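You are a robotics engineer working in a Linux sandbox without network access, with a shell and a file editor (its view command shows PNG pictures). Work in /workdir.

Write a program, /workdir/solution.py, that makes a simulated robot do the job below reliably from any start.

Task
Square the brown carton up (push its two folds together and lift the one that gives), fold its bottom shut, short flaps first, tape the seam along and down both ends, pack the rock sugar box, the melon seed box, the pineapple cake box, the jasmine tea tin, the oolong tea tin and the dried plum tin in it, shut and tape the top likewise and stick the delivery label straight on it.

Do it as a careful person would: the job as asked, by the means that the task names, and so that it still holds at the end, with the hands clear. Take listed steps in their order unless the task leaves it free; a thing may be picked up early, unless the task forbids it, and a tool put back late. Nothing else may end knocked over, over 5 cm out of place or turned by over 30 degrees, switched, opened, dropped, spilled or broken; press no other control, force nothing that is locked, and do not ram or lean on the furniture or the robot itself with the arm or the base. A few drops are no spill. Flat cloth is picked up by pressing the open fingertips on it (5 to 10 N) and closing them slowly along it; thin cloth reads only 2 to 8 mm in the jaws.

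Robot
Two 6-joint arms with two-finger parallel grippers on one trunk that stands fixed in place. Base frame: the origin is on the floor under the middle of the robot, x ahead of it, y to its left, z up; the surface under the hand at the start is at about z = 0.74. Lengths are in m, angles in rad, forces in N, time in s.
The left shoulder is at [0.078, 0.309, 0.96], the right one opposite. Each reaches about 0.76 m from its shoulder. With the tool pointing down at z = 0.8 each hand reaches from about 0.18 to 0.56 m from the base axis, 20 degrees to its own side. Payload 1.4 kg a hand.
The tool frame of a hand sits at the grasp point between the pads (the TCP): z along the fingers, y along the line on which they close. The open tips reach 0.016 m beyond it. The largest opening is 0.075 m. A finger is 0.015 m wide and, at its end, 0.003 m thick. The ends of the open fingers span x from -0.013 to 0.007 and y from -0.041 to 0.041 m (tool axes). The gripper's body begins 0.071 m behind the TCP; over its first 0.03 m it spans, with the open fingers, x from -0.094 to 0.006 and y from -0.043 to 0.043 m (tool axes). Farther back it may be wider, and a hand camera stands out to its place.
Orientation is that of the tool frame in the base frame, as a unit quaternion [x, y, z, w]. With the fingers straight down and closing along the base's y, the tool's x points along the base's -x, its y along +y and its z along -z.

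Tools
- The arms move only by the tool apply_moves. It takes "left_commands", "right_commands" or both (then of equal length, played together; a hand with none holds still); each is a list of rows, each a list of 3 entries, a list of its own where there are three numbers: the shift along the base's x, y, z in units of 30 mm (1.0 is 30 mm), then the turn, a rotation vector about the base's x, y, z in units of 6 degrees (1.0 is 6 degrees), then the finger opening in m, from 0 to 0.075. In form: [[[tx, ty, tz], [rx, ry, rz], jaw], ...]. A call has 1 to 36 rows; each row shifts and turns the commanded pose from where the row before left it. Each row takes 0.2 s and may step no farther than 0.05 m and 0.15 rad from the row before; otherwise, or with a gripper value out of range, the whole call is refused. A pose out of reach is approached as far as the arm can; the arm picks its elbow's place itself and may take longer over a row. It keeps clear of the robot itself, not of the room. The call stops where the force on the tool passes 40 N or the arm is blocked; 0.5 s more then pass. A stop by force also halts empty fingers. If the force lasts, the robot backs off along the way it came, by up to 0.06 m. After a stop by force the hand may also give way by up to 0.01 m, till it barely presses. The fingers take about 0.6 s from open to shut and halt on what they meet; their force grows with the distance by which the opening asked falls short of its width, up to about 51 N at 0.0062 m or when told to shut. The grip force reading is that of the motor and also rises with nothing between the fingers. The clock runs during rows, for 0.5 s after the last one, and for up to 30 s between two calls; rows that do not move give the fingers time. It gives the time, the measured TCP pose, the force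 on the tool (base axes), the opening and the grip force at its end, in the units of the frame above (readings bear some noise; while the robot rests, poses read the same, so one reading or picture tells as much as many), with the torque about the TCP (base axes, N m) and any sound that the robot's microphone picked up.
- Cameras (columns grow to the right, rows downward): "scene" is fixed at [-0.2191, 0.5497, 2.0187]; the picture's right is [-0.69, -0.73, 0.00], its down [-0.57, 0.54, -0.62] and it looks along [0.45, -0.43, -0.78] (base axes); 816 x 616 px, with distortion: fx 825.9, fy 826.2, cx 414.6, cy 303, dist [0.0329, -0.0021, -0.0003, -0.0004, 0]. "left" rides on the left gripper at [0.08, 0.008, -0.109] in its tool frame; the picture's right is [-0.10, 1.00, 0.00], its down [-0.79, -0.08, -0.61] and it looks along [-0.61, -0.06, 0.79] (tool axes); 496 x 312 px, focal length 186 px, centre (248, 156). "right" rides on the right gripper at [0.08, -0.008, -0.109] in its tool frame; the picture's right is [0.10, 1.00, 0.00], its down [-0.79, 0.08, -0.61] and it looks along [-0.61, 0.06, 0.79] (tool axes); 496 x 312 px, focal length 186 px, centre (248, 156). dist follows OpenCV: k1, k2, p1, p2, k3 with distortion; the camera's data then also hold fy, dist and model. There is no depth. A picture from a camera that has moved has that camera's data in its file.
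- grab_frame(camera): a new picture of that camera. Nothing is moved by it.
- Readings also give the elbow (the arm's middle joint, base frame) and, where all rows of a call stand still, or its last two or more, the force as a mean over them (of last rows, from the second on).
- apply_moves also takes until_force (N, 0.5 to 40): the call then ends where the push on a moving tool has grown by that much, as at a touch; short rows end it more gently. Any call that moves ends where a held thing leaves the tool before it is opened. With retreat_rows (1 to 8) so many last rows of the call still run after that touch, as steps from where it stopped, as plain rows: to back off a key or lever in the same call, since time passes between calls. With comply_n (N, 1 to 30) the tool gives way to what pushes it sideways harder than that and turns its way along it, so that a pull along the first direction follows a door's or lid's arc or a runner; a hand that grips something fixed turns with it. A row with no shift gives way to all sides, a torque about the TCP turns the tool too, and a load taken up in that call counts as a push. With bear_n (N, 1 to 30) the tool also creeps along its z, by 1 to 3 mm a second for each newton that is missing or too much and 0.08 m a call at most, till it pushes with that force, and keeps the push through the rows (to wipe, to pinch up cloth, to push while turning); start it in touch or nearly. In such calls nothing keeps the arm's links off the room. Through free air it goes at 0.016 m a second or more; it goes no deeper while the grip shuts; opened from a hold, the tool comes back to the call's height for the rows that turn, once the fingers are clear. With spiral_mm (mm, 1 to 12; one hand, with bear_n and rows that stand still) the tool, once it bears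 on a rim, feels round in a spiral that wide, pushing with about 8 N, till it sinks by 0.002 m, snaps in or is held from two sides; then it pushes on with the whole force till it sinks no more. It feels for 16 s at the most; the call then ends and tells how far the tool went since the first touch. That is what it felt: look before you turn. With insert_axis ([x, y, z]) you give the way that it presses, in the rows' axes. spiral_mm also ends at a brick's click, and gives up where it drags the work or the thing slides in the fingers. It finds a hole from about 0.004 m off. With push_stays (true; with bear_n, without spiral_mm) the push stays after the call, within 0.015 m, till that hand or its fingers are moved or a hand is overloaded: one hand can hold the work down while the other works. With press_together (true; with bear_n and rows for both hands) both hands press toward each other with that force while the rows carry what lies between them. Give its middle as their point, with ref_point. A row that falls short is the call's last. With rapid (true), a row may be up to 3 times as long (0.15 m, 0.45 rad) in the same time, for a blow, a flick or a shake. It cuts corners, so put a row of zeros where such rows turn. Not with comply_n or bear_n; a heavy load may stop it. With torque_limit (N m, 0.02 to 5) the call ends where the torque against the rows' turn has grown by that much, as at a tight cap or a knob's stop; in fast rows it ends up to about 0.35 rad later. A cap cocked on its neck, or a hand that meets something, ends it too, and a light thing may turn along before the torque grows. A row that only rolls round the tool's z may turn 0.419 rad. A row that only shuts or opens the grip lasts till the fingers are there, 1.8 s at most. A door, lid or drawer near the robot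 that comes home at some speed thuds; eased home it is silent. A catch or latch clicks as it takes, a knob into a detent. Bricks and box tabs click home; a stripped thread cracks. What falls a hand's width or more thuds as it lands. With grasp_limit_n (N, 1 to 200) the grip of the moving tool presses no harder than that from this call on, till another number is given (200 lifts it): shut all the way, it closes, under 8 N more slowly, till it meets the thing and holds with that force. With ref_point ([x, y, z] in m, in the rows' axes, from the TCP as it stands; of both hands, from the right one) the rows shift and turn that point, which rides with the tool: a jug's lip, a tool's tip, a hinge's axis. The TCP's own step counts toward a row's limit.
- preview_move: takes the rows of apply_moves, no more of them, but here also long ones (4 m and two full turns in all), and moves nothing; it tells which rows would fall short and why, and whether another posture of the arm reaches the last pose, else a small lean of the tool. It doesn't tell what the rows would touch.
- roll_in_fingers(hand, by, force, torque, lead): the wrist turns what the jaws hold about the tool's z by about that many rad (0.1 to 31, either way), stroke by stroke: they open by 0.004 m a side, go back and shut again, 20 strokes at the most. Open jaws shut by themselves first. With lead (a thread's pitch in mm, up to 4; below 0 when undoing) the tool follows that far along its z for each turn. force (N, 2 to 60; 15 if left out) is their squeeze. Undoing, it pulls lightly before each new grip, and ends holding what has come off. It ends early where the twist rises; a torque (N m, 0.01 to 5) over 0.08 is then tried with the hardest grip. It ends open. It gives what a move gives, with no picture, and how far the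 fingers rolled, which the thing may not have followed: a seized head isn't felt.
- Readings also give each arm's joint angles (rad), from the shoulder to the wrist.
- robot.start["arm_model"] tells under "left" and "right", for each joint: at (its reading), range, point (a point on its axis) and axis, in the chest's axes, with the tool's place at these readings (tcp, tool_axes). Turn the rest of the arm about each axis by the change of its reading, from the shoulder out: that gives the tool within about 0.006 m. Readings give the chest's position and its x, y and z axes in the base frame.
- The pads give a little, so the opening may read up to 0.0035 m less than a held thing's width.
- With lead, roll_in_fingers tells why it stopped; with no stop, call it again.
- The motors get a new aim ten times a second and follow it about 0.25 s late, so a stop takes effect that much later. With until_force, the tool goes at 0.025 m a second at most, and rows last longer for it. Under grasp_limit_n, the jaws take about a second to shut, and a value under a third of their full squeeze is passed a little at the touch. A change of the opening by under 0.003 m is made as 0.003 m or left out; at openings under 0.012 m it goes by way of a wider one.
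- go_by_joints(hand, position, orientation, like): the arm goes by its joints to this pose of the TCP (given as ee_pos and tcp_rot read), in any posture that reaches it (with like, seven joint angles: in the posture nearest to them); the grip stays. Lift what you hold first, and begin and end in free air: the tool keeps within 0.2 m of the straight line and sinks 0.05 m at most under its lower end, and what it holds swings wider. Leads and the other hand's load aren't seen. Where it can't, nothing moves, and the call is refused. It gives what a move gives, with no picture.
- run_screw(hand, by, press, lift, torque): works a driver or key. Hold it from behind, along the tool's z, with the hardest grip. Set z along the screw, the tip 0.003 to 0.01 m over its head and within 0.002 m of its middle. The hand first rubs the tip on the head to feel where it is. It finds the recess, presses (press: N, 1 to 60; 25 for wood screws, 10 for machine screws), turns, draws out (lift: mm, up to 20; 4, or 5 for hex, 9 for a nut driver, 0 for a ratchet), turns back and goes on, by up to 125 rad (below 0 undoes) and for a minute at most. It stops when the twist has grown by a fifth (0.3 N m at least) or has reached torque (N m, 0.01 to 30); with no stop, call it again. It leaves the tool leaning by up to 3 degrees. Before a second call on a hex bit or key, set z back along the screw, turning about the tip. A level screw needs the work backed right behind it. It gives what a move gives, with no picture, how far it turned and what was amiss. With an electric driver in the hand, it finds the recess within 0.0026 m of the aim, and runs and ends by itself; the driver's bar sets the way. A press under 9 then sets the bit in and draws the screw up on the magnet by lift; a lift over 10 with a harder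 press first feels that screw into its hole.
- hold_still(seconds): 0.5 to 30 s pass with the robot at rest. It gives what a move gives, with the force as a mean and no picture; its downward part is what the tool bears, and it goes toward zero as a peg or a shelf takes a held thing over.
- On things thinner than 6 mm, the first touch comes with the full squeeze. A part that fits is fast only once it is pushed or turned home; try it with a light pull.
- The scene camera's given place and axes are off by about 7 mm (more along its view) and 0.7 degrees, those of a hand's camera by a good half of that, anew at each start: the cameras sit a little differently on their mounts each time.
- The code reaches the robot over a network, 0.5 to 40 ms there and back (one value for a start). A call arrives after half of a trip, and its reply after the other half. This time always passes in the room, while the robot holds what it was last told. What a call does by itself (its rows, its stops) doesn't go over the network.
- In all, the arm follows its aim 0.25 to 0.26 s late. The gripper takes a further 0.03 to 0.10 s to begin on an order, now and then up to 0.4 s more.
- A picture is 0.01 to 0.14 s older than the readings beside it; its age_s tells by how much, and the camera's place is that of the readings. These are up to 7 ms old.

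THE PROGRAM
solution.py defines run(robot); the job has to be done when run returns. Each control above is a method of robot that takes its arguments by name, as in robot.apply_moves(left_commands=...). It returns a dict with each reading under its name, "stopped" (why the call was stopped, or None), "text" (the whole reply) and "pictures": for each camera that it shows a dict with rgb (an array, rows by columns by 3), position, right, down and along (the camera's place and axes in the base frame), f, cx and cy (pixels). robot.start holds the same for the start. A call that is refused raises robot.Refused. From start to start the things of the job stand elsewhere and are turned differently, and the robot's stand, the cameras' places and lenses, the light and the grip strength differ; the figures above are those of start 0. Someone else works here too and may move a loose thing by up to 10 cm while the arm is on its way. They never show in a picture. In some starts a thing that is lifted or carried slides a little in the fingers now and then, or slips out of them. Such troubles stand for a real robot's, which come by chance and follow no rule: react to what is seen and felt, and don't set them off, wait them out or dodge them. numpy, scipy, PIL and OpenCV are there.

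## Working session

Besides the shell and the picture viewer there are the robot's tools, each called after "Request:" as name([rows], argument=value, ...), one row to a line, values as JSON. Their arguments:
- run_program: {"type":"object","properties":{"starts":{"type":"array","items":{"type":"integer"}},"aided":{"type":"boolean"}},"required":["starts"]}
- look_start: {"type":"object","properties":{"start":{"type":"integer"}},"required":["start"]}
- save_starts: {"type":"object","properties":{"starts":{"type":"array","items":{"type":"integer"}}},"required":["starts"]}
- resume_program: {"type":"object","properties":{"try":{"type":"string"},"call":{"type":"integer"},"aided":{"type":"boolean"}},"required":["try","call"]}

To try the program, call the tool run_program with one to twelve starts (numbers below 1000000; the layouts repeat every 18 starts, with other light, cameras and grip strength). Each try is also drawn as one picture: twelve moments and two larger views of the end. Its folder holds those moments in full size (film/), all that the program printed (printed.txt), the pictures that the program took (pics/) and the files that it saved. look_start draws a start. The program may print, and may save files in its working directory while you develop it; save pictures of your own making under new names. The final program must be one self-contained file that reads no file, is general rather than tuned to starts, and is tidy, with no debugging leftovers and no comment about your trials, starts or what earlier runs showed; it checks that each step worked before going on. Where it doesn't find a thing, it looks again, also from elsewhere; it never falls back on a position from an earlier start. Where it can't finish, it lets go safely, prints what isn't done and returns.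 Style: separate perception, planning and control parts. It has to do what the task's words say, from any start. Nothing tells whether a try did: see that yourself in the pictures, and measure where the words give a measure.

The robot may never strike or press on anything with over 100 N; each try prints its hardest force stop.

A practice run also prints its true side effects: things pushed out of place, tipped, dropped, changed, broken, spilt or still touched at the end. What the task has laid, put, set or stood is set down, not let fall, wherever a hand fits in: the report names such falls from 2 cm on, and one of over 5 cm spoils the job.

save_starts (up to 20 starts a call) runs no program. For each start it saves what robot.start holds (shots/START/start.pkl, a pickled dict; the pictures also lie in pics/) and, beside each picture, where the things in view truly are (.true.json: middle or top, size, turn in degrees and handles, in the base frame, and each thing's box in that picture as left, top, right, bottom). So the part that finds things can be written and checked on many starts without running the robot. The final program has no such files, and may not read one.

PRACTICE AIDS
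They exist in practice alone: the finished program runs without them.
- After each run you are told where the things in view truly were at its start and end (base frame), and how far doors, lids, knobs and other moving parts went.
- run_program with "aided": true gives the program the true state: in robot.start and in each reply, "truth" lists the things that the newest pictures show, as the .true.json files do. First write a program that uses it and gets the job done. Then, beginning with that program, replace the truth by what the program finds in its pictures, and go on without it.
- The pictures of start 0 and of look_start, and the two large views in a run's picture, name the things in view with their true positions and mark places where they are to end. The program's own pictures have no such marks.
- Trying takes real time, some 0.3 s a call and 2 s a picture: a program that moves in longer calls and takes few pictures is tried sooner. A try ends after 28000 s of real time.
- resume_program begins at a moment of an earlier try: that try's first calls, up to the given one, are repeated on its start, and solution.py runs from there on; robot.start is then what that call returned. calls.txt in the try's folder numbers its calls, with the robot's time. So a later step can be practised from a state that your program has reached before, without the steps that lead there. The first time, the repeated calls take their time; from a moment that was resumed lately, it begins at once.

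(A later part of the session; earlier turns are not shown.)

```bash
cd /workdir; cat src/f2_flaps.py; cat src/i_setup.py
```

```text
# ======================================================================================
# Planning: the flaps
# ======================================================================================

# A flap's angle, with the push on a short flap or the torque on a long one that takes it there.
SHORT_PUSH = [(0, 1), (10, 4), (20, 6), (30, 6.5), (45, 6), (60, 5), (75, 5), (92, 5), (110, 5), (125, 5), (135, 6)]
LONG_TWIST = [(0, 0), (10, 0.3), (20, 0.45), (35, 0.4), (50, 0.3), (65, 0.28), (80, 0.27)]
LONGEST_LEAD = 0.056    # an arm that pushes lightly from farther off than this counts as blocked


def on_flap(carton, side, waypoint, angle=None):
    """A waypoint that is given for an upright flap, turned with that flap."""
    hinge, way, _ = carton.hinge(side)
    return waypoint.turned(turn(way, -(carton.flaps[side] if angle is None else angle)), hinge)


def bracing(carton, hand):
    """Ways to steady the carton by its near flap: the legs that take hold and those that let go.

    The flap is held a little outward, so that the short flaps don't catch on its ends.
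    """
    for pitch, flip in itertools.product((50, 70, 35, 95), (0, 180)):
        along = SIDE[hand] * carton.along
        upright = Waypoint(carton.hinge(NEAR)[0] + 0.05 * Z - 0.06 * along, aim(azimuth(along), pitch, flip), 0.05)
        grasp, hold = on_flap(carton, NEAR, upright), replace(on_flap(carton, NEAR, upright, -2), jaw=0)
        above = grasp.turned(turn(carton.along, 12), grasp.p).shifted(0.052 * Z - 0.02 * along)
        yield ([reach(hand, above), move(hand, grasp), pinch_card(hand, grasp),
                move(hand, hold, exact=True), move(hand, replace(hold, force=-3 * Z), rows=3)],
               [move(hand, hold, replace(grasp, jaw=0), rows=2), release(hand, grasp), move(hand, above)])


def folding_short(carton, side, farthest):
    """Ways to push a short flap in with the hand on its side, near the wall that the other hand steadies."""
    square = replace(carton, shear=90)
    result = riding_wall(square, carton).with_flaps(**{side: 0.6 * farthest})
    for (take_hold, let_go), slant in itertools.product(bracing(carton, OTHER[side]), (20, 30, None)):
        def pushing(angle, push, lean=None, radius=0.06):
            stance = riding_wall(replace(carton, shear=np.interp(angle, [0, 30], [carton.shear, 90])), carton)
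            hinge, way, into = stance.hinge(side)
            out, onward = cos(angle) * Z + sin(angle) * into, cos(angle) * into - sin(angle) * Z
            aside = (np.interp(angle, [30, 75], [0.04, 0]) if slant is None
                     else np.interp(angle, [15, 45, 75], [0.043, 0.035, 0.023]))
            tip = hinge + SIDE[side] * aside * way + radius * out - 0.005 * onward
            lean = np.interp(angle, [30, 60, 110], [30, 18, 4]) if lean is None else lean
            if slant is None:
                tip, R = tip - 0.006 * onward, aim(azimuth(SIDE[side] * carton.along), 68 - 0.8 * lean)
            else:
                R = inward(side, carton.yaw, lean, slant - np.interp(angle, [40, 90], [0, 15]))
            return fingertip(tip, R, push * onward)

        yield [*take_hold, reach(side, pushing(-30, 0, 30, 0.095)),
               move(side, pushing(-20, 0), after=result.with_flaps(**{side: farthest})),
               move(side, *(pushing(*stage) for stage in SHORT_PUSH if stage[0] <= 45), rows=4, slack=0.023),
               move(side, *(pushing(*stage) for stage in SHORT_PUSH if 45 < stage[0] <= farthest), rows=4, hold=7),
               move(side, *(pushing(angle, 0) for angle in (100, 70, 40) if angle < farthest),
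                    pushing(25, 0, 30, 0.1), rows=2, after=result),
               *let_go]


def riding_wall(carton, before):
    """The carton shifted so that its near wall is where it was before."""
    return replace(carton, place=carton.place + before.wall(NEAR)[0] - carton.wall(NEAR)[0])


def keeping_down(carton):
    """Ways for the right fingertip to keep the right flap down: the legs that press it, and the one that leaves it."""
    hinge, _, into = carton.hinge(RIGHT)
    first = min(carton.flaps[RIGHT], 75)
    for flip, pitch in ((0, 85), (180, 60), (0, 70), (180, 80)):
        def down(angle, push, up=0.0):
            point = hinge - 0.036 * carton.across + 0.052 * (cos(angle) * Z + sin(angle) * into) + (0.002 + up) * Z
            lean = turn(heading(azimuth(point - arm_base(RIGHT)) - 90), 200 * up)
            return pressing(point, lean @ aim(carton.yaw + flip, pitch), push)

        yield ([reach(RIGHT, down(first, 0, 0.075)),
                move(RIGHT, down(first, 0, 0.012), down((first + 95) / 2, 1.8), down(95, 3), rows=4,
                     after=carton.with_flaps(right=88))],
               [move(RIGHT, down(85, 0), down(first, 0, 0.075), rows=3)])


def folding_long(carton, side):
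    """Ways to pinch a long flap at its left end and fold it; the hand lies so flat that it passes the other one.

    The right flap is kept down while the first long flap goes over it.
    """
    hinge, way, _ = carton.hinge(side)
    aids = keeping_down(carton) if side == FAR else [([], [])]
    for (press, leave), pitch in itertools.product(aids, (6, 12, 0)):
        grasp = Waypoint(hinge - 0.095 * carton.along + 0.046 * Z, aim(carton.yaw, pitch), 0.04)

        def folded(angle, torque=0.0, push=3.0 if carton.taped else 5.0, jaw=0.0):
            held = replace(on_flap(carton, side, grasp, angle), jaw=jaw, force=-push * Z, point=hinge,
                           torque=-torque * way)
            return replace(held, force=held.force * LONGEST_LEAD / max(LONGEST_LEAD, Arm(LEFT).lead(held)))

        def state(angle):
            return carton.with_flaps(**{side: angle, RIGHT: 88})

        taken, loose = on_flap(carton, side, grasp), folded(50, 0, 0, 0.025)
        stages = [stage for stage in LONG_TWIST if stage[0] >= min(carton.flaps[side] - 5, 80)]
        yield [reach(LEFT, taken.shifted(0.03 * Z - 0.06 * carton.along)),
               move(LEFT, taken.shifted(0.004 * Z - 0.045 * carton.along), exact=True), move(LEFT, taken, slack=0.012),
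               pinch_card(LEFT, taken), *press,
               *(move(LEFT, folded(*stage), rows=4, hold=12 * (stage is stages[-1]), width=(0.0005, 0.008), slack=0.02,
                      after=state(stage[0])) for stage in stages),
               move(LEFT, replace(loose, jaw=0), rows=6, after=state(50)), release(LEFT, loose),
               move(LEFT, loose.shifted(0.005 * Z - 0.05 * carton.along), loose.shifted(0.05 * Z - 0.06 * carton.along),
                    after=state(46)), *leave]
# ======================================================================================
# The job: setting the carton up, shutting and taping it
# ======================================================================================

TAPING_PLACE = vec(0.44, -0.14, TABLE)
FOLDED = {LEFT: 72, RIGHT: 45, FAR: 33, NEAR: 33}   # a flap that rests at this angle is folded well enough


class Setting(Carrying):
    """The steps that are done to the carton. Each goes on from what is seen, so that it can be tried again."""

    tape_begun = False      # whether the seam that is worked on may have some tape on it
    gun_taken = None        # how the gun lay, while it is in the hand
    gun_fell = False

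    def make_room(self, work, stance, enough, planner=None, least=0.0):
        """Slide the carton to where some work is comfortable, and on from there if it ends too far off.

        The stance is the best place and yaw for the work, and the leeway in the yaw.
        """
        self.clear_space()
        for share in (1, 0.6, 0.3):
            route = (planner or self.planner)().way_to_work(self.carton, stations_near(self.carton, *stance), work,
                                                            least * (share == 1), share * enough, self.planner())
            if not route:
                return
            with contextlib.suppress(NoRoom):       # the carton may have missed a stop on its way
                for goal in route:
                    self.manoeuvre(shifting(self.carton, moved_to(self.carton, goal)), 'move the carton')
                    self.inspect()

    def square_up(self):
        if self.carton.lying and self.carton.shear < 68:
            self.make_room(lambda c: [(squaring(c), c)], (MIDDLE - 0.02 * Y, -96, 20), 0.4)
            self.manoeuvre(squaring(self.carton), 'square the carton up')
            if self.inspect(*self.shapes).shear < 68:
                raise Trouble('the carton is not square yet')

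    def roll(self):
        self.make_room(lambda c: [(rolling(c), c)], (MIDDLE, -88, 20), 0.35)
        before = self.carton
        self.manoeuvre(rolling(before), 'roll the carton')
        if self.inspect(before).lying == before.lying:
            raise Trouble('the carton has not rolled')

    def stand_up(self):
        if self.carton.lying:
            self.square_up()
            self.roll()

    def turn_over(self):
        while self.carton.lying or not self.carton.taped:
            self.roll()

    def fold_short_flaps(self):
        """Goods under the right flap keep it from being bent in as far as the left one."""
        farthest = {RIGHT: 92 if self.packed else 135, LEFT: 135}
        due = [side for side in farthest if self.carton.flaps[side] < FOLDED[side]]
        for i, side in enumerate(due):
            self.make_room(lambda c: [(folding_short(c, later, farthest[later]), c) for later in due[i:]],
                           (MIDDLE + 0.03 * Y, -88, 25), 0.2 if i else 0.35)
            self.manoeuvre(folding_short(self.carton, side, farthest[side]), f'fold the {side} flap')
            if self.inspect().flaps[side] < FOLDED[side]:
                raise Trouble(f'the {side} flap has sprung back')

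    def fold_long_flaps(self):
        """They are folded where the carton can still be moved once there is no upright flap to hold it by."""
        def work(carton):
            folded = carton.with_flaps(near=46, far=46)
            return [*((folding_long(carton, later), carton) for later in due[i:]), (shoving(folded, folded), folded)]

        due = [side for side in (FAR, NEAR) if self.carton.flaps[side] < FOLDED[side]]
        for i, side in enumerate(due):
            self.make_room(work, (TAPING_PLACE, -55, 32), 0.2 if i else 0.35)
            self.manoeuvre(folding_long(self.carton, side), f'fold the {side} flap')
            if self.inspect().flaps[side] < FOLDED[side]:
                raise Trouble(f'the {side} flap has sprung back')

    def slide_gun(self, goal, slack):
        """Slide the gun until it is near enough to a goal."""
        for _ in range(10):
            gun = self.things['gun']
            if norm(gun.place - goal.place) + 0.0014 * abs(wrap(gun.yaw - goal.yaw)) < slack:
                return
            self.park()
            self.perform(gun_toward(self.planner('gun'), gun, goal), 'gun')
            self.park(RIGHT)
            self.find('gun', RIGHT)
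        raise Trouble('the tape gun does not go where it should')

    def right_gun(self):
        """Find the gun after a fall and put it back on its plate. To flip it, its handle has to pivot in the grip."""
        for _ in range(6):
            gun = self.find('gun', RIGHT, fallen=True)
            self.gun_fell = bool(gun.roll)
            if not self.gun_fell:
                return
            self.park()
            self.arms.limit_grip(RIGHT, FULL_GRIP if gun.on_edge() else 11)
            self.perform(gun_righting(self.planner('gun'), gun), 'gun')
            self.arms.limit_grip(RIGHT)
            self.park(RIGHT)
        raise Trouble('the tape gun does not lie on its plate')

    def put_gun_home(self):
        if self.gun_fell or self.find('gun', RIGHT).roll:
            self.right_gun()
        self.slide_gun(self.gun_home, 0.03)

    def take_gun(self):
        self.slide_gun(gun_staging(self.planner('gun'), self.find('gun', RIGHT)), 0.012)
        self.manoeuvre(taking_gun(self.things['gun']), 'take the tape gun', 'gun')
        grasp, self.arms.load[RIGHT] = self.arms.here(RIGHT), TAPING_GRIP.load()
        self.gun_taken = self.things.pop('gun')
        self.perform([move(RIGHT, grasp.shifted(0.01 * Z), grasp.shifted(0.03 * Z), rows=4, width=HANDLE_WIDTH)])

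    def put_gun_down(self):
        """Lay the gun back as it lay."""
        down = TAPING_GRIP.waypoint(*self.gun_taken.pose())
        self.park(LEFT)
        self.perform([reach(RIGHT, down.shifted(0.03 * Z)), move(RIGHT, down.shifted(0.012 * Z), rows=4, exact=True),
                      move(RIGHT, down.shifted(0.002 * Z), rows=4, width=HANDLE_WIDTH)])
        self.arms.load[RIGHT], self.things['gun'], self.gun_taken = None, self.gun_taken, None
        self.perform([move(RIGHT, down, rows=4), release(RIGHT, replace(down, jaw=0.05)),
                      move(RIGHT, down.shifted(0.085 * Z, jaw=0.05))])

    def free_hands(self):
        """The gun is laid down first. If it has slipped out of the fingers, it is looked for later."""
        if self.gun_taken and self.arms.width(RIGHT) > HANDLE_WIDTH[0] / 2:
            self.draw_back(RIGHT)
            self.back_off(LEFT)
            self.put_gun_down()
        elif self.gun_taken:
            self.things['gun'] = replace(self.gun_taken, place=at_height(self.arms.pose(RIGHT)[0], TABLE))
            self.gun_taken, self.gun_fell = None, True
        super().free_hands()

    def is_taped(self):
        """Whether tape shows all along the seam and down both ends."""
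        for spots, facing in self.carton.tape_spots():
            covered = np.zeros(len(spots), bool)
            for view in self.views_of(spots, facing):
                covered |= tape_shown(view, self.carton, spots, facing)
                if covered.all():
                    break
            if covered.mean() < 0.8:
                return False
        return True

    def lay_tape(self):
        """With the gun in hand, run it over the seam. Where tape lies already, none is heard to come off the roll."""
        sound = None if self.tape_begun else 'rip'
        self.tape_begun, self.arms.sounds = True, []
        self.manoeuvre(taping(self.carton, sound), 'tape the seam', floor=-0.3)

    def taping_planner(self):
        planner = self.planner('carton', 'gun')
        planner.loads = {LEFT: None, RIGHT: TAPING_GRIP.load()}
        return planner

    def tape(self):
        if self.gun_fell:
            self.put_gun_home()
        if not (self.carton.is_shut() and self.is_taped()):
            self.fold_long_flaps()
            self.make_room(lambda c: [(taping(c), c)], (TAPING_PLACE, -46, 18), 0.45, self.taping_planner)
            self.take_gun()
            self.lay_tape()
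            self.put_gun_down()
            if not self.inspect(self.carton.with_flaps(near=55, far=55)).is_shut() or not self.is_taped():
                raise Trouble('the seam is not taped')
        self.tape_begun = False
```

```bash
cd /workdir; cat src/h_work.py; cat src/g_control.py
```

```text
# ======================================================================================
# The job: looking and getting about
# ======================================================================================

MIDDLE = vec(0.39, -0.14, TABLE)        # where both hands work well on the carton
NAMES = ['carton', 'gun', 'feeder'] + [good.name for good in GOODS]
BEFORE_LOOKING = [standing_block(vec(0.5, -0.1), (0.9, 1.6, 0.09)), standing_block(vec(0.9, -0.3), (0.5, 1.2, 0.33)),
                  standing_block(vec(0.6, -0.9), (0.9, 0.5, 0.17))]


class Workplace:
    """The robot with what it knows of the things around it."""

    troubles = ()

    def __init__(self, robot):
        self.arms = Arms(robot)
        self.eyes = Eyes(self.arms)
        self.things, self.packed = {}, []
        self.shapes = []        # those that the carton has gone through since it was last seen
        self.table, self.fixtures, self.gun_home = None, BEFORE_LOOKING, None
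        scene = View.of(robot.start['pictures'][SCENE])
        self.scene_camera = scene.position
        self.parked = {hand: parking_posture(self.arms.arm[hand], scene, self.fixtures) for hand in SIDE}

    @property
    def carton(self):
        return self.things['carton']

    def others(self, *names):
        return [thing for name, thing in self.things.items() if name not in names]

    def space(self, hand, *without, extra=(), alone=False):
        """What a hand has to keep clear of, leaving out the named things."""
        return Space(self.arms.arm[hand], blocks_of([*self.others(*without), *extra]) + self.fixtures,
                     None if alone else self.arms.balls(OTHER[hand]), self.arms.load[hand])

    def travel_to(self, hand, q, jaw, *without):
        """Go to a posture by a free way; a load is carried low and slowly."""
        def go(speed):
            task = (self.space(hand, *without), self.arms.joints(hand), q, jaw)
            self.arms.by_joints(hand, self.arms.load[hand] and low_way(*task) or plan_travel(*task), jaw, speed)

        try:
            go(0.12 if self.arms.load[hand] else 0.22)
        except FellShort:
            go(0.1)

    def travel(self, hand, waypoint, *without):
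        self.travel_to(hand, self.arms.arm[hand].joints(waypoint.p, waypoint.R)[0], waypoint.jaw, *without)

    def park(self, *hands):
        for hand in hands or SIDE:
            if norm(self.arms.joints(hand) - self.parked[hand]) > 0.15:
                self.travel_to(hand, self.parked[hand], self.arms.command[hand][2])

    def planner(self, name='carton', *without):
        """A planner for work on the named thing that begins with the arms parked."""
        return Planner(self.arms.arm, self.parked, self.arms.load,
                       blocks_of(self.others(name, *without)) + self.fixtures, self.table)

    def perform(self, legs, name='carton'):
        """Go through the legs of a manoeuvre, checking after each that the hands did as planned."""
        arms, felt = self.arms, dict.fromkeys(SIDE, 0.0)
        for leg in legs:
            if leg.after and name == 'carton':
                self.shapes += [self.carton, *passing(self.carton, leg.after)]
            chains = {hand: [w.shifted(felt[hand] * Z) for w in chain] for hand, chain in leg.chains.items()}
            ends = {hand: chain[-1] for hand, chain in chains.items()}
            try:
                if leg.speed:
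                    arms.follow(leg.speed, leg.rows, **chains)
            except (FellShort, Blocked) as trouble:
                short_by = max(norm(arms.pose(hand)[0] - w.p) for hand, w in ends.items())
                if isinstance(trouble, Blocked) and short_by > 0.012:
                    raise
                arms.follow(leg.speed, 4, **{hand: [replace(w, force=0.8 * w.force)] for hand, w in ends.items()})
            if leg.exact or leg.level:
                arms.settle(ends, leg.level)
            for hand, waypoint in ends.items():
                if not leg.speed:
                    self.travel(hand, waypoint)
                if norm(arms.pose(hand)[0] - waypoint.p) > leg.slack:
                    raise Trouble(f'the {hand} hand is not where it should be')
                if leg.width and not leg.width[0] < arms.width(hand) < leg.width[1]:
                    raise Slipped(f'the {hand} hand does not hold what it should')
                if leg.feels:
                    p, R = arms.pose(hand)
                    felt[hand] += (p + R @ waypoint.R.T @ (waypoint.point - waypoint.p) - waypoint.point)[2]
            if leg.sound and not arms.heard(leg.sound):
                raise Trouble('the tape does not come off the roll')
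            if leg.opens and self.lies_flat():
                raise Trouble('the carton has not given')
            if leg.hold:
                arms.wait(leg.hold)
            if leg.after:
                self.things[name] = leg.after

    def manoeuvre(self, options, what, name='carton', floor=0.0):
        legs, _ = self.planner(name).choose(options, self.things[name], floor)
        if legs is None:
            raise NoRoom(f'no way to {what}')
        self.perform(legs, name)

    def inspect(self, *guesses, looks=1):
        """See how the carton stands: as believed or as one of the guesses. Both hands must be free."""
        carton, others, views = self.things['carton'], self.others('carton'), []
        target = carton.hull().middle
        for hand in (RIGHT, LEFT):
            self.park(OTHER[hand])
            q = watching(self.space(hand), target, self.scene_camera, self.arms.joints(hand))
            self.travel_to(hand, self.parked[hand] if q is None else q, OPEN)
            views += [self.eyes.look(hand), self.eyes.look(SCENE)]
            found = find_carton([carton, *guesses], views, others) if len(views) >= 2 * looks else None
            if found is not None:
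                self.things['carton'], self.shapes = found, []
                self.park(hand)
                return found
        raise Trouble('the carton is not to be seen as it should be')

    def lies_flat(self):
        """Whether the carton is seen to lie flat, from where the cameras are."""
        views = [self.eyes.look(SCENE), self.eyes.look(RIGHT)]
        return isinstance(find_carton([self.carton, self.carton.flattened()], views, self.others('carton')), FlatCarton)

    def shoot_from(self, hand, q):
        self.travel_to(hand, q, OPEN)
        return self.eyes.shoot(hand)

    def find(self, name, hand, from_here=False, fallen=False):
        """Find a thing anew with a free hand's camera and the scene camera, and failing that from elsewhere."""
        thing, others, views = self.things[name], self.others(name), []
        target = thing.place + 0.03 * Z
        first = None if from_here else watching(self.space(hand), target, self.scene_camera, self.arms.joints(hand))
        for turn_of_looking in range(4):
            if turn_of_looking:
                self.park(hand)
                hand = OTHER[hand] if self.arms.load[OTHER[hand]] is None else hand
                views.append(self.eyes.look(SCENE))
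                first = next(reversed(varied_viewpoints(self.space(hand), [target] * turn_of_looking)), None)
            if first is not None:
                self.travel_to(hand, first, OPEN)
            views += [self.eyes.look(camera) for camera in ([hand] if turn_of_looking else [hand, SCENE])]
            found = None if fallen else find_again(thing, views, others)
            if not found and (fallen or turn_of_looking):
                found = find_fallen(thing, views, others)
            if found:
                self.things[name] = found
                return found
        raise Trouble(f'the {name} is not to be seen')

    def views_of(self, spots, facing=Z):
        """Views of spots on a face, one after the other: the scene camera's, then those of the free hands."""
        self.park()
        yield self.eyes.look(SCENE)
        options = facing_viewpoints({hand: self.space(hand) for hand in SIDE}, spots, facing, self.others())
        for hand, q in options[:1] + options[len(options) // 3:][:1]:
            self.travel_to(hand, q, OPEN)
            view = self.eyes.look(hand)
            self.park(hand)
            yield view

    def is_there(self, good):
        """Whether the top of a good, or the label, shows its colour where it is believed to be."""
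        spots = good.top_spots()
        shares = (colour_share(view, spots, good.colour, self.others()) for view in self.views_of(spots))
        return any(share is not None and share > 0.25 for share in shares)

    def refresh(self):
        """Notice, in a picture of the whole table, which things have been moved."""
        view = self.eyes.look(SCENE)
        for name, thing in list(self.things.items()):
            outline = Outline(view, thing.solids() + hiding(self.others(name)), 3)
            if name != 'carton' and len(outline.pixels) > 10 and outline.share() < SURE:
                self.things[name] = find_again(thing, [view], self.others(name)) or thing
                if self.things[name] is thing:
                    with contextlib.suppress(Trouble):
                        self.find(name, LEFT if thing.place[1] > 0 else RIGHT)
                    self.park()

    def draw_back(self, hand):
        """Stop pushing, and draw the hand with what it holds back from whatever it is at."""
        arms = self.arms
        arms.relax(hand)
        for _ in range(2):
            space, here = self.space(hand), arms.here(hand)
            if space.clearance(arms.joints(hand), arms.width(hand)) < 0.02:
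                ways = [[here.shifted(t * way) for t in (0.3, 0.6, 1)] for up in (0.07, 0.12, 0.2, 0.03)
                        for way in (up * Z, up * Z - 0.04 * here.R[:, 2], -up * here.R[:, 2])]
                freest = max(ways, key=lambda way: sum(min(0.3, merit(space, [w], True)) for w in way))
                with contextlib.suppress(Trouble):
                    arms.go(hand, *freest, speed=0.06)
                    return

    def back_off(self, hand):
        """Let go, and draw the hand back."""
        arms = self.arms
        arms.load[hand] = None
        if arms.command[hand][2] == 0 and arms.width(hand) > 0.001:
            arms.go(hand, arms.here(hand, jaw=min(OPEN, arms.width(hand) + 0.02)), speed=0.03, rows=6)
        self.draw_back(hand)
        arms.limit_grip(hand)

    def attempt(self, step, *arguments, tries=5):
        """Do a step; after trouble, draw back, look again and go on from what is seen."""
        for left in reversed(range(tries)):
            try:
                if left < tries - 1:
                    self.recover()
                return step(*arguments)
            except (Trouble, ValueError) as trouble:        # the latter from a fit that has nothing to go on
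                self.troubles += (str(trouble),)
                if not left or self.troubles.count(str(trouble)) > 6:
                    raise
                print(f'Trying again: {trouble}.')

    def free_hands(self):
        for hand in SIDE:
            self.back_off(hand)

    def recover(self):
        self.arms.relax(*SIDE)
        self.free_hands()
        self.park()
        if self.things:
            self.refresh()
            self.inspect(*self.shapes, looks=2 if self.shapes else 1)

    def survey(self):
        """Find all the things, and learn how the arms and cameras truly stand."""
        self.park()
        shots = [self.eyes.shoot(SCENE)]
        views = [shots[0].view]
        known = find_on_table(views, {})
        if 'carton' not in known:
            raise Trouble('the carton is not to be seen')
        carton = known['carton'].place
        goods = np.mean([known[g.name].place for g in GOODS if g.name in known] + [carton + vec(0.05, 0.33, 0)], axis=0)
        gun = known['gun'].place if 'gun' in known else carton + vec(0.04, -0.33, 0)
        feeder = known['feeder'].place if 'feeder' in known else carton + vec(0.22, 0.1, 0)
        between = (goods + carton) / 2
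        targets = {LEFT: [goods, between, goods - 0.1 * X, (goods + feeder) / 2, between, goods + 0.1 * X,
                          between, carton, goods, goods],
                   RIGHT: [gun, (gun + carton) / 2, gun, (feeder + carton) / 2, carton] + [between, goods, between] * 2}
        for hand in SIDE:
            shots += [self.shoot_from(hand, q) for q in varied_viewpoints(self.space(hand), targets[hand])]
            self.park(hand)
        for _ in range(2):
            calibration, known, agreed = calibrate(shots, known, views[0])
            views = [calibration.view(shot) for shot in shots]
            known = find_on_table(views, confirmed(known, views))
        if min(agreed[hand] for hand in SIDE) < 4 or not agreed[SCENE]:
            raise Trouble('the cameras do not agree with each other')
        missing = [name for name in NAMES if name not in known]
        if missing:
            raise Trouble('not to be seen: ' + ', '.join(missing))
        self.eyes.adopt(calibration)
        self.things, self.table = known, TableMap(views, known.values())
        self.fixtures = self.table.blocks()
        touches = [*self.touch_table(LEFT, goods, MIDDLE, between), *self.touch_table(RIGHT, between, MIDDLE, gun)]
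        calibration, self.things, _ = calibrate(shots, known, views[0], touches)
        self.eyes.adopt(calibration)
        self.gun_home = self.things['gun']

    def touch_table(self, hand, *targets):
        """Bear on the table near each target; yields the hand with its joint readings there."""
        for touch in table_touches(self.space(hand), self.table, targets):
            above = touch.shifted(0.05 * Z, force=NONE)
            self.travel(hand, above)
            with contextlib.suppress(Trouble):
                self.perform([move(hand, above.shifted(-0.04 * Z), touch.shifted(-0.004 * Z), rows=4)])
                yield hand, self.arms.joints(hand)
            self.arms.go(hand, above.shifted(-0.045 * Z), above, rows=2)
        self.park(hand)


# ======================================================================================
# Control
# ======================================================================================

FULL_GRIP = 200     # this limit lifts the limit on the grip
LEAST_AIMS = JOINT_MIN + vec(0.01, 0.01, 0.3, 0.01, 0.01, 0.01)     # the elbow is never quite stretched


class Slipped(Trouble):
    """A held thing has left the fingers."""


class FellShort(Trouble):
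    """An arm could not take a pose that it was told to."""


class Blocked(Trouble):
    """An arm has stayed too far behind its command."""


class Arms:
    """Moves the two arms through waypoints and keeps the newest readings."""

    def __init__(self, robot):
        self.robot = robot
        self.reply = robot.start
        self.arm = {hand: Arm(hand) for hand in SIDE}
        self.load = {hand: None for hand in SIDE}
        self.command = {hand: (*self.read_pose(hand), self.width(hand)) for hand in SIDE}
        self.grip_limit = dict.fromkeys(SIDE, FULL_GRIP)
        self.sounds = []

    # ---- readings

    def read_pose(self, hand):
        return vec(*self.reply[hand + '_ee_pos']), Rotation.from_quat(self.reply[hand + '_tcp_rot']).as_matrix()

    def pose(self, hand):
        return self.arm[hand].pose(self.joints(hand))

    def joints(self, hand):
        return np.delete(vec(*self.reply[hand + '_joint angles']), 2)

    def width(self, hand):
        return self.reply[hand + '_width']

    def balls(self, hand):
        return self.arm[hand].balls(self.joints(hand), self.width(hand), self.load[hand])

    def here(self, hand, **changes):
        return replace(Waypoint(*self.pose(hand), self.command[hand][2]), **changes)

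    def picture(self, camera):
        reply = self.robot.grab_frame(camera=camera)
        self.reply = {**self.reply, **reply}
        return reply['pictures'][camera]

    def heard(self, sound):
        """Whether this sound came since the last time of asking."""
        found = any(sound in line for line in self.sounds)
        self.sounds = [line for line in self.sounds if sound not in line]
        return found

    # ---- rows

    def _call(self, method, **arguments):
        try:
            self.reply = getattr(self.robot, method)(**arguments)
        except self.robot.Refused as refusal:
            raise Trouble(f'move refused: {refusal}') from None
        self.sounds += [line for line in self.reply['text'].split('\n') if 'heard' in line]
        return self.reply

    def _play(self, paths):
        """Send commanded poses (p, R, jaw), one a row; the shorter path waits at its end."""
        length = max(map(len, paths.values()))
        paths = {hand: path + path[-1:] * (length - len(path)) for hand, path in paths.items()}
        for first in range(0, length, 36):
            commands = {}
            for hand, path in paths.items():
                part = [self.command[hand]] + path[first:first + 36]
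                commands[hand + '_commands'] = [
                    [((b[0] - a[0]) / 0.03).tolist(), (np.degrees(to_rotvec(b[1] @ a[1].T)) / 6).tolist(),
                     float(np.clip(b[2], 0, OPEN))] for a, b in zip(part, part[1:])]
            reply = self._call('apply_moves', **commands)
            for hand, path in paths.items():
                self.command[hand] = path[min(first + 36, length) - 1]
            if reply['stopped']:
                self.command = {hand: (*self.read_pose(hand), self.command[hand][2]) for hand in SIDE}
                why = reply['stopped'].split(';')[0]
                raise (Slipped if 'left the tool' in why else Blocked if 'was blocked' in why else Trouble)(why)
            if 'out of reach' in reply['text']:
                for hand in paths:
                    self._restart(hand)
                raise FellShort('a pose is out of reach')

    def _restart(self, hand):
        """Make the commanded pose the present one."""
        self.command[hand] = (*self.read_pose(hand), self.command[hand][2])
        with contextlib.suppress(Trouble):
            self._call('go_by_joints', hand=hand, position=self.reply[hand + '_ee_pos'],
                       orientation=self.reply[hand + '_tcp_rot'], like=self.reply[hand + '_joint angles'])

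    def _command_for(self, hand, waypoint):
        q, room = self.arm[hand].aims(waypoint, self.load[hand])
        if room < -0.08:
            raise Trouble(f'a pose is out of reach of the {hand} arm')
        return (*ideal_pose(hand, np.clip(q, LEAST_AIMS, JOINT_MAX - 0.01)), waypoint.jaw)

    @staticmethod
    def _rows_needed(a, b, speed):
        return max(norm(b[0] - a[0]) / min(0.2 * speed, 0.045),
                   norm(to_rotvec(b[1] @ a[1].T)) / min(0.8 * speed, 0.135))

    # ---- moves

    def follow(self, speed=0.1, rows=1, **chains):
        """Take one hand, or both in step, along straight lines through their waypoints."""
        last = dict(self.command)
        paths = {hand: [] for hand in chains}
        for i in range(max(map(len, chains.values()))):
            goals = {hand: self._command_for(hand, chain[min(i, len(chain) - 1)]) for hand, chain in chains.items()}
            count = max(rows, *(math.ceil(self._rows_needed(last[hand], goals[hand], speed)) for hand in chains))
            for hand, (p, R, jaw) in goals.items():
                p0, R0, _ = last[hand]
                w = to_rotvec(R @ R0.T)
                paths[hand] += [(p0 + (p - p0) * t, from_rotvec(w * t) @ R0, jaw)
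                                for t in np.arange(1, count + 1) / count]
                last[hand] = (p, R, jaw)
        self._play(paths)

    def go(self, hand, *waypoints, speed=0.1, rows=1):
        self.follow(speed, rows, **{hand: waypoints})

    def by_joints(self, hand, postures, jaw, speed):
        """Move through joint postures, evenly in the joints between them."""
        path, last = [], self.command[hand]
        for a, b in zip(postures, postures[1:]):
            t = 0.0
            while t < 1:
                step = 1 - t
                while True:
                    command = self._command_for(hand, Waypoint(*self.arm[hand].pose(a + (b - a) * (t + step)), jaw))
                    rows = max(self._rows_needed(last, command, speed), np.abs(b - a).max() * step / 0.17)
                    if rows <= 1 or step < 1e-3:
                        break
                    step *= 0.8
                path.append(command)
                last, t = command, t + step + 1e-9
        self._play({hand: path})

    def settle(self, goals, level=False):
        """Take out what friction leaves of the hands' errors; hands that slide a thing keep their pressure on it."""
        for _ in range(3 + level):
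            shifts = {hand: goal.p - self.pose(hand)[0] for hand, goal in goals.items()}
            spins = {hand: to_rotvec(goal.R @ self.pose(hand)[1].T) for hand, goal in goals.items()}
            if level:
                spread = unit(goals[LEFT].p - goals[RIGHT].p) if len(goals) == 2 else NONE
                squeeze = sum(SIDE[hand] * shifts[hand] for hand in goals) @ spread / 2 * spread
                shifts = {hand: at_height(shifts[hand] - SIDE[hand] * squeeze, 0) for hand in goals}
                spins = {hand: spins[hand] * Z * (len(goals) == 1) for hand in goals}
            shift, spin = (max(map(norm, errors.values())) for errors in (shifts, spins))
            if shift < 0.002 + 0.001 * level and spin < 0.02 or shift > 0.03 or spin > 0.13:
                return
            commands = {hand: [(p + 0.8 * shifts[hand], from_rotvec(0.8 * spins[hand]) @ R, jaw)]
                        for hand, (p, R, jaw) in self.command.items() if hand in goals}
            for hand, ((p, R, _),) in commands.items():
                q = ideal_joints(hand, p, R)[0]
                if (q < LEAST_AIMS).any() or (q > JOINT_MAX).any():
                    return
            self._play(commands)

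    def limit_grip(self, hand, force=FULL_GRIP):
        if force != self.grip_limit[hand]:
            self._call('apply_moves', grasp_limit_n=force,
                       **{hand + '_commands': [[[0, 0, 0], [0, 0, 0], self.command[hand][2]]]})
            self.grip_limit[hand] = force

    def grip(self, hand, jaw):
        """Open or shut the fingers where they are; returns the opening reached."""
        self._play({hand: [(*self.command[hand][:2], jaw)] * 3})
        return self.width(hand)

    def relax(self, *hands):
        """Stop pushing, without moving."""
        self.follow(0.15, 2, **{hand: [self.here(hand)] for hand in hands})

    def wait(self, seconds):
        self._call('hold_still', seconds=seconds)


class Eyes:
    """Takes pictures, balances their colours and marks where the robot stands in them."""

    def __init__(self, arms):
        self.arms = arms
        self.calibration = Calibration()
        self.gains = {camera: [] for camera in (LEFT, RIGHT, SCENE)}

    def adopt(self, calibration):
        self.calibration, self.arms.arm = calibration, calibration.arm

    def shoot(self, camera):
        arms = self.arms
        shot = Shot(camera, View.of(arms.picture(camera)), None if camera == SCENE else arms.joints(camera))
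        view = self.calibration.view(shot)
        for hand in SIDE:
            if hand == camera:
                view.hide_own_hand(*arms.pose(hand), arms.width(hand))
            else:
                view.hide_balls(arms.balls(hand))
        for part in (HEAD, MAST, TRUNK):
            view.hide(part.corners(), 4)
        gains = table_gains(view)
        if gains is not None and len(self.gains[camera]) < 9:
            self.gains[camera].append(gains)
        if self.gains[camera]:
            view.rgb *= np.median(self.gains[camera], axis=0)
        return shot

    def look(self, camera):
        return self.calibration.view(self.shoot(camera))
```

```bash
cd /workdir; cat dev/pic.py; head -3 runs/137_start139/calls.txt | cut -c1-300; awk '{print}' runs/137_start139/calls.txt | cut -c1-110 | awk 'NR>=640 && NR<=900' | awk '{printf "%s | ", $0} NR%3==0{print ""}' | cut -c1-260 | head -90
```

```text
"""pic.py RUN call... : the pictures grabbed at these calls"""
import sys,glob,cv2,numpy as np,os
r='/workdir/runs/'+sys.argv[1]
calls=[int(l.split()[0]) for l in open(r+'/calls.txt') if 'grab_frame' in l]
fs=sorted(glob.glob(r+'/pics/*.png'),key=lambda f:int(os.path.basename(f).split('_')[0])); fs=[f for f in fs if not os.path.basename(f).startswith('000')]
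print(len(calls),len(fs)); ims=[]
for c in sys.argv[2:]:
    f=fs[np.argmin(np.abs(np.array(calls)-int(c)))]; im=cv2.imread(f)
    im=cv2.resize(im[100:500,90:726],(496,312),interpolation=cv2.INTER_AREA) if 'scene' in f else im[::-1,::-1].copy()
    cv2.putText(im,c+' '+os.path.basename(f),(3,14),0,0.45,(0,255,255)); ims.append(im)
ims+=[ims[0]*0]*(-len(ims)%3)
cv2.imwrite('/workdir/v/a.png',np.vstack([np.hstack(ims[i:i+3]) for i in range(0,len(ims),3)]))
1 2.0 s apply_moves
2 4.1 s apply_moves
3 4.1 s grab_frame
640 1261.5 s apply_moves | 641 1261.5 s grab_frame | 642 1261.5 s grab_frame | 
643 1262.7 s apply_moves | 644 1263.4 s apply_moves | 645 1264.3 s apply_moves | 
646 1265.1 s apply_moves | 647 1265.8 s apply_moves | 648 1266.5 s apply_moves | 
649 1269.0 s apply_moves | 650 1270.9 s apply_moves | 651 1274.9 s apply_moves | 
652 1275.6 s apply_moves | 653 1276.3 s apply_moves | 654 1277.0 s apply_moves | 
655 1277.7 s apply_moves | 656 1279.8 s apply_moves | 657 1281.2 s apply_moves | 
658 1282.7 s apply_moves | 659 1283.4 s apply_moves | 660 1287.1 s apply_moves | 
661 1287.1 s grab_frame | 662 1291.2 s apply_moves | 663 1291.2 s grab_frame | 
664 1291.3 s grab_frame | 665 1292.4 s apply_moves | 666 1293.2 s apply_moves | 
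667 1293.9 s apply_moves | 668 1295.0 s apply_moves | 669 1295.7 s apply_moves | 
670 1296.4 s apply_moves | 671 1297.1 s apply_moves | 672 1299.6 s apply_moves | 
673 1301.5 s apply_moves | 674 1305.8 s apply_moves | 675 1306.5 s apply_moves | 
676 1307.2 s apply_moves | 677 1308.0 s apply_moves | 678 1308.9 s apply_moves | 
679 1310.8 s apply_moves | 680 1311.5 s apply_moves | 681 1312.2 s apply_moves | 
682 1312.9 s apply_moves | 683 1314.4 s apply_moves | 684 1315.1 s apply_moves | 
685 1315.8 s apply_moves | 686 1317.8 s apply_moves | 687 1319.1 s apply_moves | 
688 1323.2 s apply_moves | 689 1323.9 s apply_moves | 690 1326.4 s apply_moves | 
691 1326.4 s grab_frame | 692 1329.5 s apply_moves | 693 1329.5 s grab_frame | 
694 1329.5 s grab_frame | 695 1332.8 s apply_moves | 696 1337.1 s apply_moves | 
697 1338.6 s apply_moves | 698 1340.3 s apply_moves | 699 1347.4 s apply_moves | 
700 1348.2 s apply_moves | 701 1348.9 s apply_moves | 702 1349.6 s apply_moves | 
703 1350.7 s apply_moves | 704 1352.3 s apply_moves | 705 1356.5 s apply_moves | 
706 1358.8 s apply_moves | 707 1358.8 s grab_frame | 708 1358.9 s grab_frame | 
709 1361.5 s apply_moves | 710 1366.0 s apply_moves | 711 1367.5 s apply_moves | 
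712 1369.2 s apply_moves | 713 1369.9 s apply_moves | 714 1370.6 s apply_moves | 
715 1371.3 s apply_moves | 716 1372.1 s apply_moves | 717 1373.2 s apply_moves | 
718 1375.3 s apply_moves | 719 1376.5 s apply_moves | 720 1381.0 s apply_moves | 
721 1383.9 s apply_moves | 722 1391.4 s hold_still | 723 1393.9 s apply_moves | 
724 1395.2 s apply_moves | 725 1396.7 s apply_moves | 726 1398.0 s apply_moves | 
727 1402.2 s apply_moves | 728 1403.8 s apply_moves | 729 1403.8 s grab_frame | 
730 1403.8 s grab_frame | 731 1406.4 s apply_moves | 732 1407.3 s apply_moves | 
733 1408.3 s apply_moves | 734 1409.2 s apply_moves | 735 1409.2 s grab_frame | 
736 1411.6 s apply_moves | 737 1411.6 s grab_frame | 738 1411.7 s grab_frame | 
739 1414.3 s apply_moves | 740 1418.9 s apply_moves | 741 1420.2 s apply_moves | 
742 1421.9 s apply_moves | 743 1422.6 s apply_moves | 744 1423.3 s apply_moves | 
745 1424.0 s apply_moves | 746 1424.9 s apply_moves | 747 1426.0 s apply_moves | 
748 1428.1 s apply_moves | 749 1429.2 s apply_moves | 750 1433.7 s apply_moves | 
751 1434.7 s apply_moves | 752 1436.6 s apply_moves | 753 1437.5 s apply_moves | 
754 1440.8 s apply_moves | 755 1441.7 s apply_moves | 756 1444.3 s apply_moves | 
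757 1448.4 s apply_moves | 758 1450.6 s apply_moves | 759 1450.6 s grab_frame | 
760 1453.2 s apply_moves | 761 1453.3 s grab_frame | 762 1453.3 s grab_frame | 
763 1455.7 s apply_moves | 764 1459.3 s apply_moves | 765 1459.3 s grab_frame | 
766 1459.4 s grab_frame | 767 1465.0 s apply_moves | 768 1469.4 s apply_moves | 
769 1470.7 s apply_moves | 770 1472.4 s apply_moves | 771 1473.2 s apply_moves | 
772 1473.9 s apply_moves | 773 1474.6 s apply_moves | 774 1475.3 s apply_moves | 
775 1476.4 s apply_moves | 776 1478.8 s apply_moves | 777 1479.9 s apply_moves | 
778 1484.4 s apply_moves | 779 1487.3 s apply_moves | 780 1494.8 s hold_still | 
781 1497.3 s apply_moves | 782 1498.6 s apply_moves | 783 1500.1 s apply_moves | 
784 1501.4 s apply_moves | 785 1505.6 s apply_moves | 786 1507.2 s apply_moves | 
787 1507.2 s grab_frame | 788 1507.3 s grab_frame | 789 1509.9 s apply_moves | 
790 1510.9 s apply_moves | 791 1511.8 s apply_moves | 792 1512.8 s apply_moves | 
793 1512.8 s grab_frame | 794 1515.2 s apply_moves | 795 1515.2 s grab_frame | 
796 1515.3 s grab_frame | 797 1517.9 s apply_moves | 798 1522.3 s apply_moves | 
799 1523.6 s apply_moves | 800 1525.3 s apply_moves | 801 1526.0 s apply_moves | 
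802 1527.2 s apply_moves | 803 1529.5 s apply_moves | 804 1530.6 s apply_moves | 
805 1535.1 s apply_moves | 806 1538.0 s apply_moves | 807 1545.5 s hold_still | 
808 1548.0 s apply_moves | 809 1549.3 s apply_moves | 810 1550.7 s apply_moves | 
811 1552.0 s apply_moves | 812 1556.2 s apply_moves | 813 1557.8 s apply_moves | 
814 1557.8 s grab_frame | 815 1557.8 s grab_frame | 816 1560.4 s apply_moves | 
817 1561.3 s apply_moves | 818 1562.2 s apply_moves | 819 1563.2 s apply_moves | 
820 1563.2 s grab_frame | 821 1565.7 s apply_moves | 822 1565.7 s grab_frame | 
823 1565.7 s grab_frame | 824 1568.3 s apply_moves | 825 1572.7 s apply_moves | 
826 1574.0 s apply_moves | 827 1575.5 s apply_moves | 828 1576.2 s apply_moves | 
829 1576.9 s apply_moves | 830 1577.6 s apply_moves | 831 1578.7 s apply_moves | 
832 1581.2 s apply_moves | 833 1582.3 s apply_moves | 834 1586.8 s apply_moves | 
835 1589.7 s apply_moves | 836 1597.2 s hold_still | 837 1599.8 s apply_moves | 
838 1601.1 s apply_moves | 839 1602.6 s apply_moves | 840 1603.9 s apply_moves | 
841 1608.1 s apply_moves | 842 1609.7 s apply_moves | 843 1609.7 s grab_frame | 
844 1609.7 s grab_frame | 845 1612.4 s apply_moves | 846 1617.0 s apply_moves | 
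847 1618.3 s apply_moves | 848 1619.8 s apply_moves | 849 1620.5 s apply_moves | 
850 1621.2 s apply_moves | 851 1621.9 s apply_moves | 852 1622.6 s apply_moves | 
853 1623.7 s apply_moves | 854 1627.7 s apply_moves | 855 1628.8 s apply_moves | 
856 1633.3 s apply_moves | 857 1638.7 s apply_moves | 858 1646.2 s hold_still | 
859 1649.3 s apply_moves | 860 1650.6 s apply_moves | 861 1651.9 s apply_moves | 
862 1653.2 s apply_moves | 863 1657.2 s apply_moves | 864 1658.8 s apply_moves | 
865 1658.8 s grab_frame | 866 1658.8 s grab_frame | 867 1662.4 s apply_moves | 
868 1677.6 s apply_moves | 869 1679.2 s apply_moves | 870 1680.7 s apply_moves | 
871 1684.6 s apply_moves | 872 1685.3 s apply_moves | 873 1686.0 s apply_moves | 
874 1686.7 s apply_moves | 875 1687.8 s apply_moves | 876 1689.3 s apply_moves | 
877 1694.0 s apply_moves | 878 1695.9 s apply_moves | 879 1695.9 s grab_frame | 
880 1696.0 s grab_frame | 881 1698.2 s apply_moves | 882 1702.5 s apply_moves | 
883 1703.4 s apply_moves | 884 1704.1 s apply_moves | 885 1705.2 s apply_moves | 
886 1706.8 s apply_moves | 887 1708.9 s apply_moves | 888 1711.8 s apply_moves | 
889 1713.1 s apply_moves | 890 1714.4 s apply_moves | 891 1715.8 s apply_moves | 
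892 1717.3 s apply_moves | 893 1718.6 s apply_moves | 894 1720.2 s apply_moves | 
895 1721.7 s apply_moves | 896 1734.2 s hold_still | 897 1736.5 s apply_moves | 
898 1737.8 s apply_moves | 899 1739.8 s apply_moves | 900 1742.4 s apply_moves | 
```

```bash
cd /workdir; python3 dev/pic.py 137_start139 707 729 761 787 814 843 865 730 844
```

```text
187 187
```

View /workdir/v/a.png

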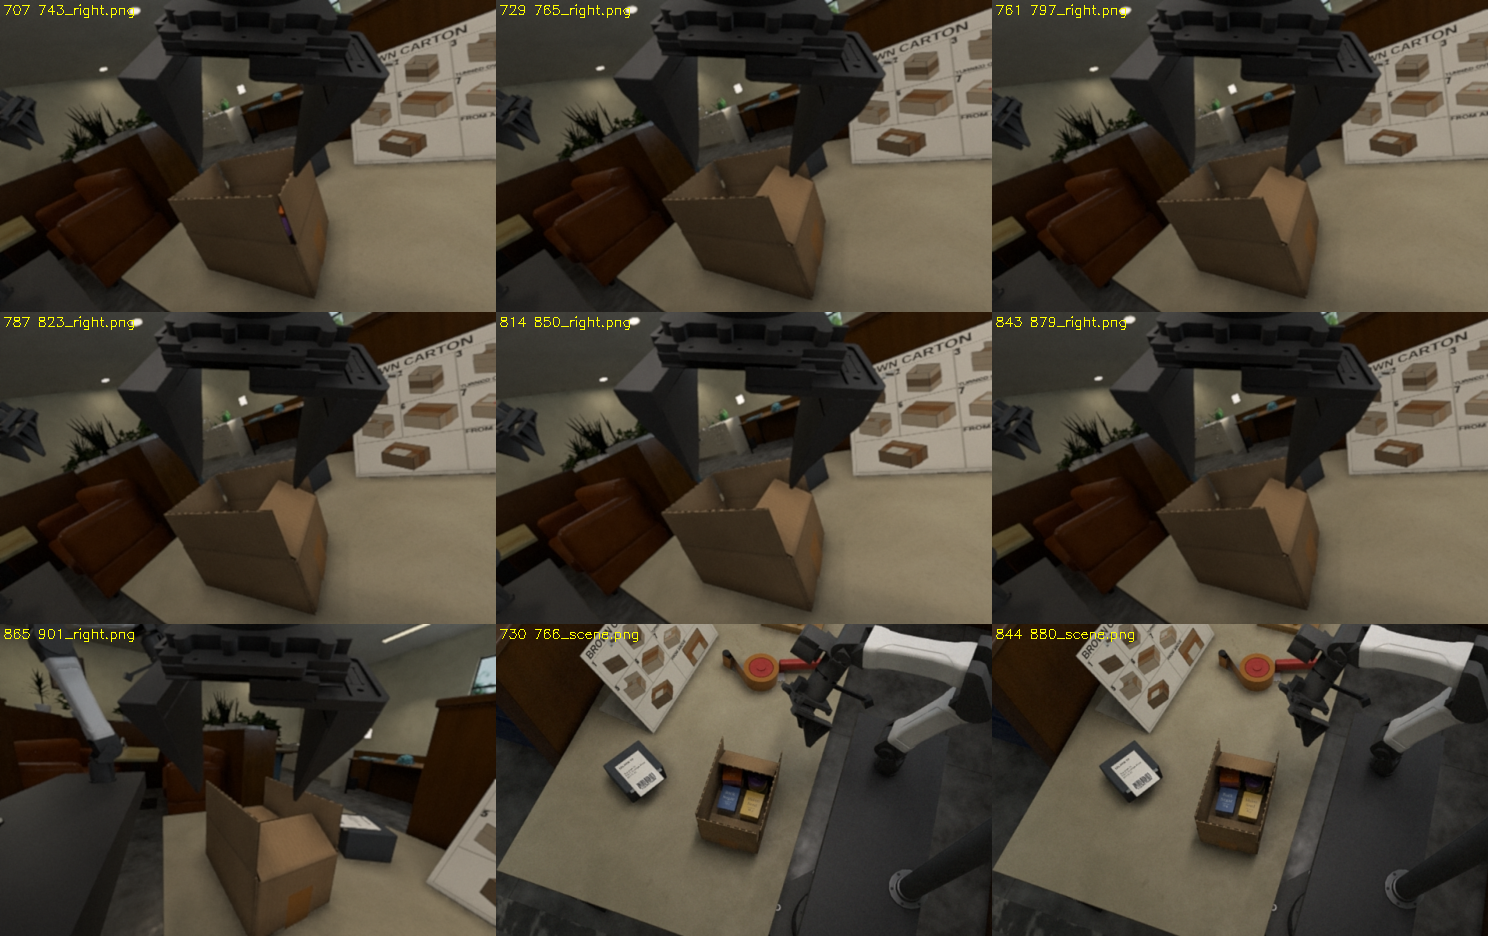

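```bash
cd /workdir; cat dev/lg.sh; grep -n -i "flap" runs/134_start128/log.txt | cut -c1-220 | head -30; grep -n "class Spy\|def \|^ALL" dev/drv.py | head -50
```

```text
#!/bin/bash
# lg.sh RUN starts... : troubles in the logs
r=$1; shift
for s in "$@"; do echo "== $s"; grep -E "^[0-9]+ |Trying|at leg|TROUBLE|quite|short:|recover at" /workdir/runs/${r}_start$s/log.txt | sed -E 's/ B( -?[0-9]+){4} T( -?[0-9]+){4}//; s/^([0-9]+) [a-z_]+ call ([0-9]+).*/[\1:\2]/; s/Trying again: //; s/   recover at call ([0-9]+).*/(rec \1)/; s/  +/ /g' | cut -c1-230 | awk '!(/^\[/||/^\(/){ if(seen[substr($0,1,60)]++>0) next } {printf "%s ", $0} END{print ""}' | cut -c1-1500; done
29:3 fold_short_flaps call 227 cpu 2 [ 312 -124  866] y-100 t90 sh91 B 93 90 -1 0 T 0 0 -1 2
94:Trying again: the right flap has sprung back.
100:7 fold_short_flaps call 819 cpu 4 [ 482 -109  792] y-87 t90 sh92 B 90 90 90 90 T 94 48 1 -0
4:def tstate(w):
9:def belief(c):
11:def instrument(w,verbose):
13:    def p(legs,name='carton'):
15:        def each():
21:    def ins(*a,**k):
27:    def cl(method,**k):
33:    def c(shots,things,sv,touches=()):
41:def save(w,name):
48:ALL='survey square_up stand_up fold_short_flaps tape turn_over pack fold_short_flaps tape put_gun_home stick_label let_go'.split()
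49:def where(e): return ' < '.join(f'{f.name}:{f.lineno}' for f in traceback.extract_tb(e.__traceback__)[:0:-1] if 'full' in f.filename and f.name not in ('attempt','_play','follow','_call'))
50:def drive(robot,steps,start=None,verbose=1,tries=1,quiet=False):
58:    def rec():
```

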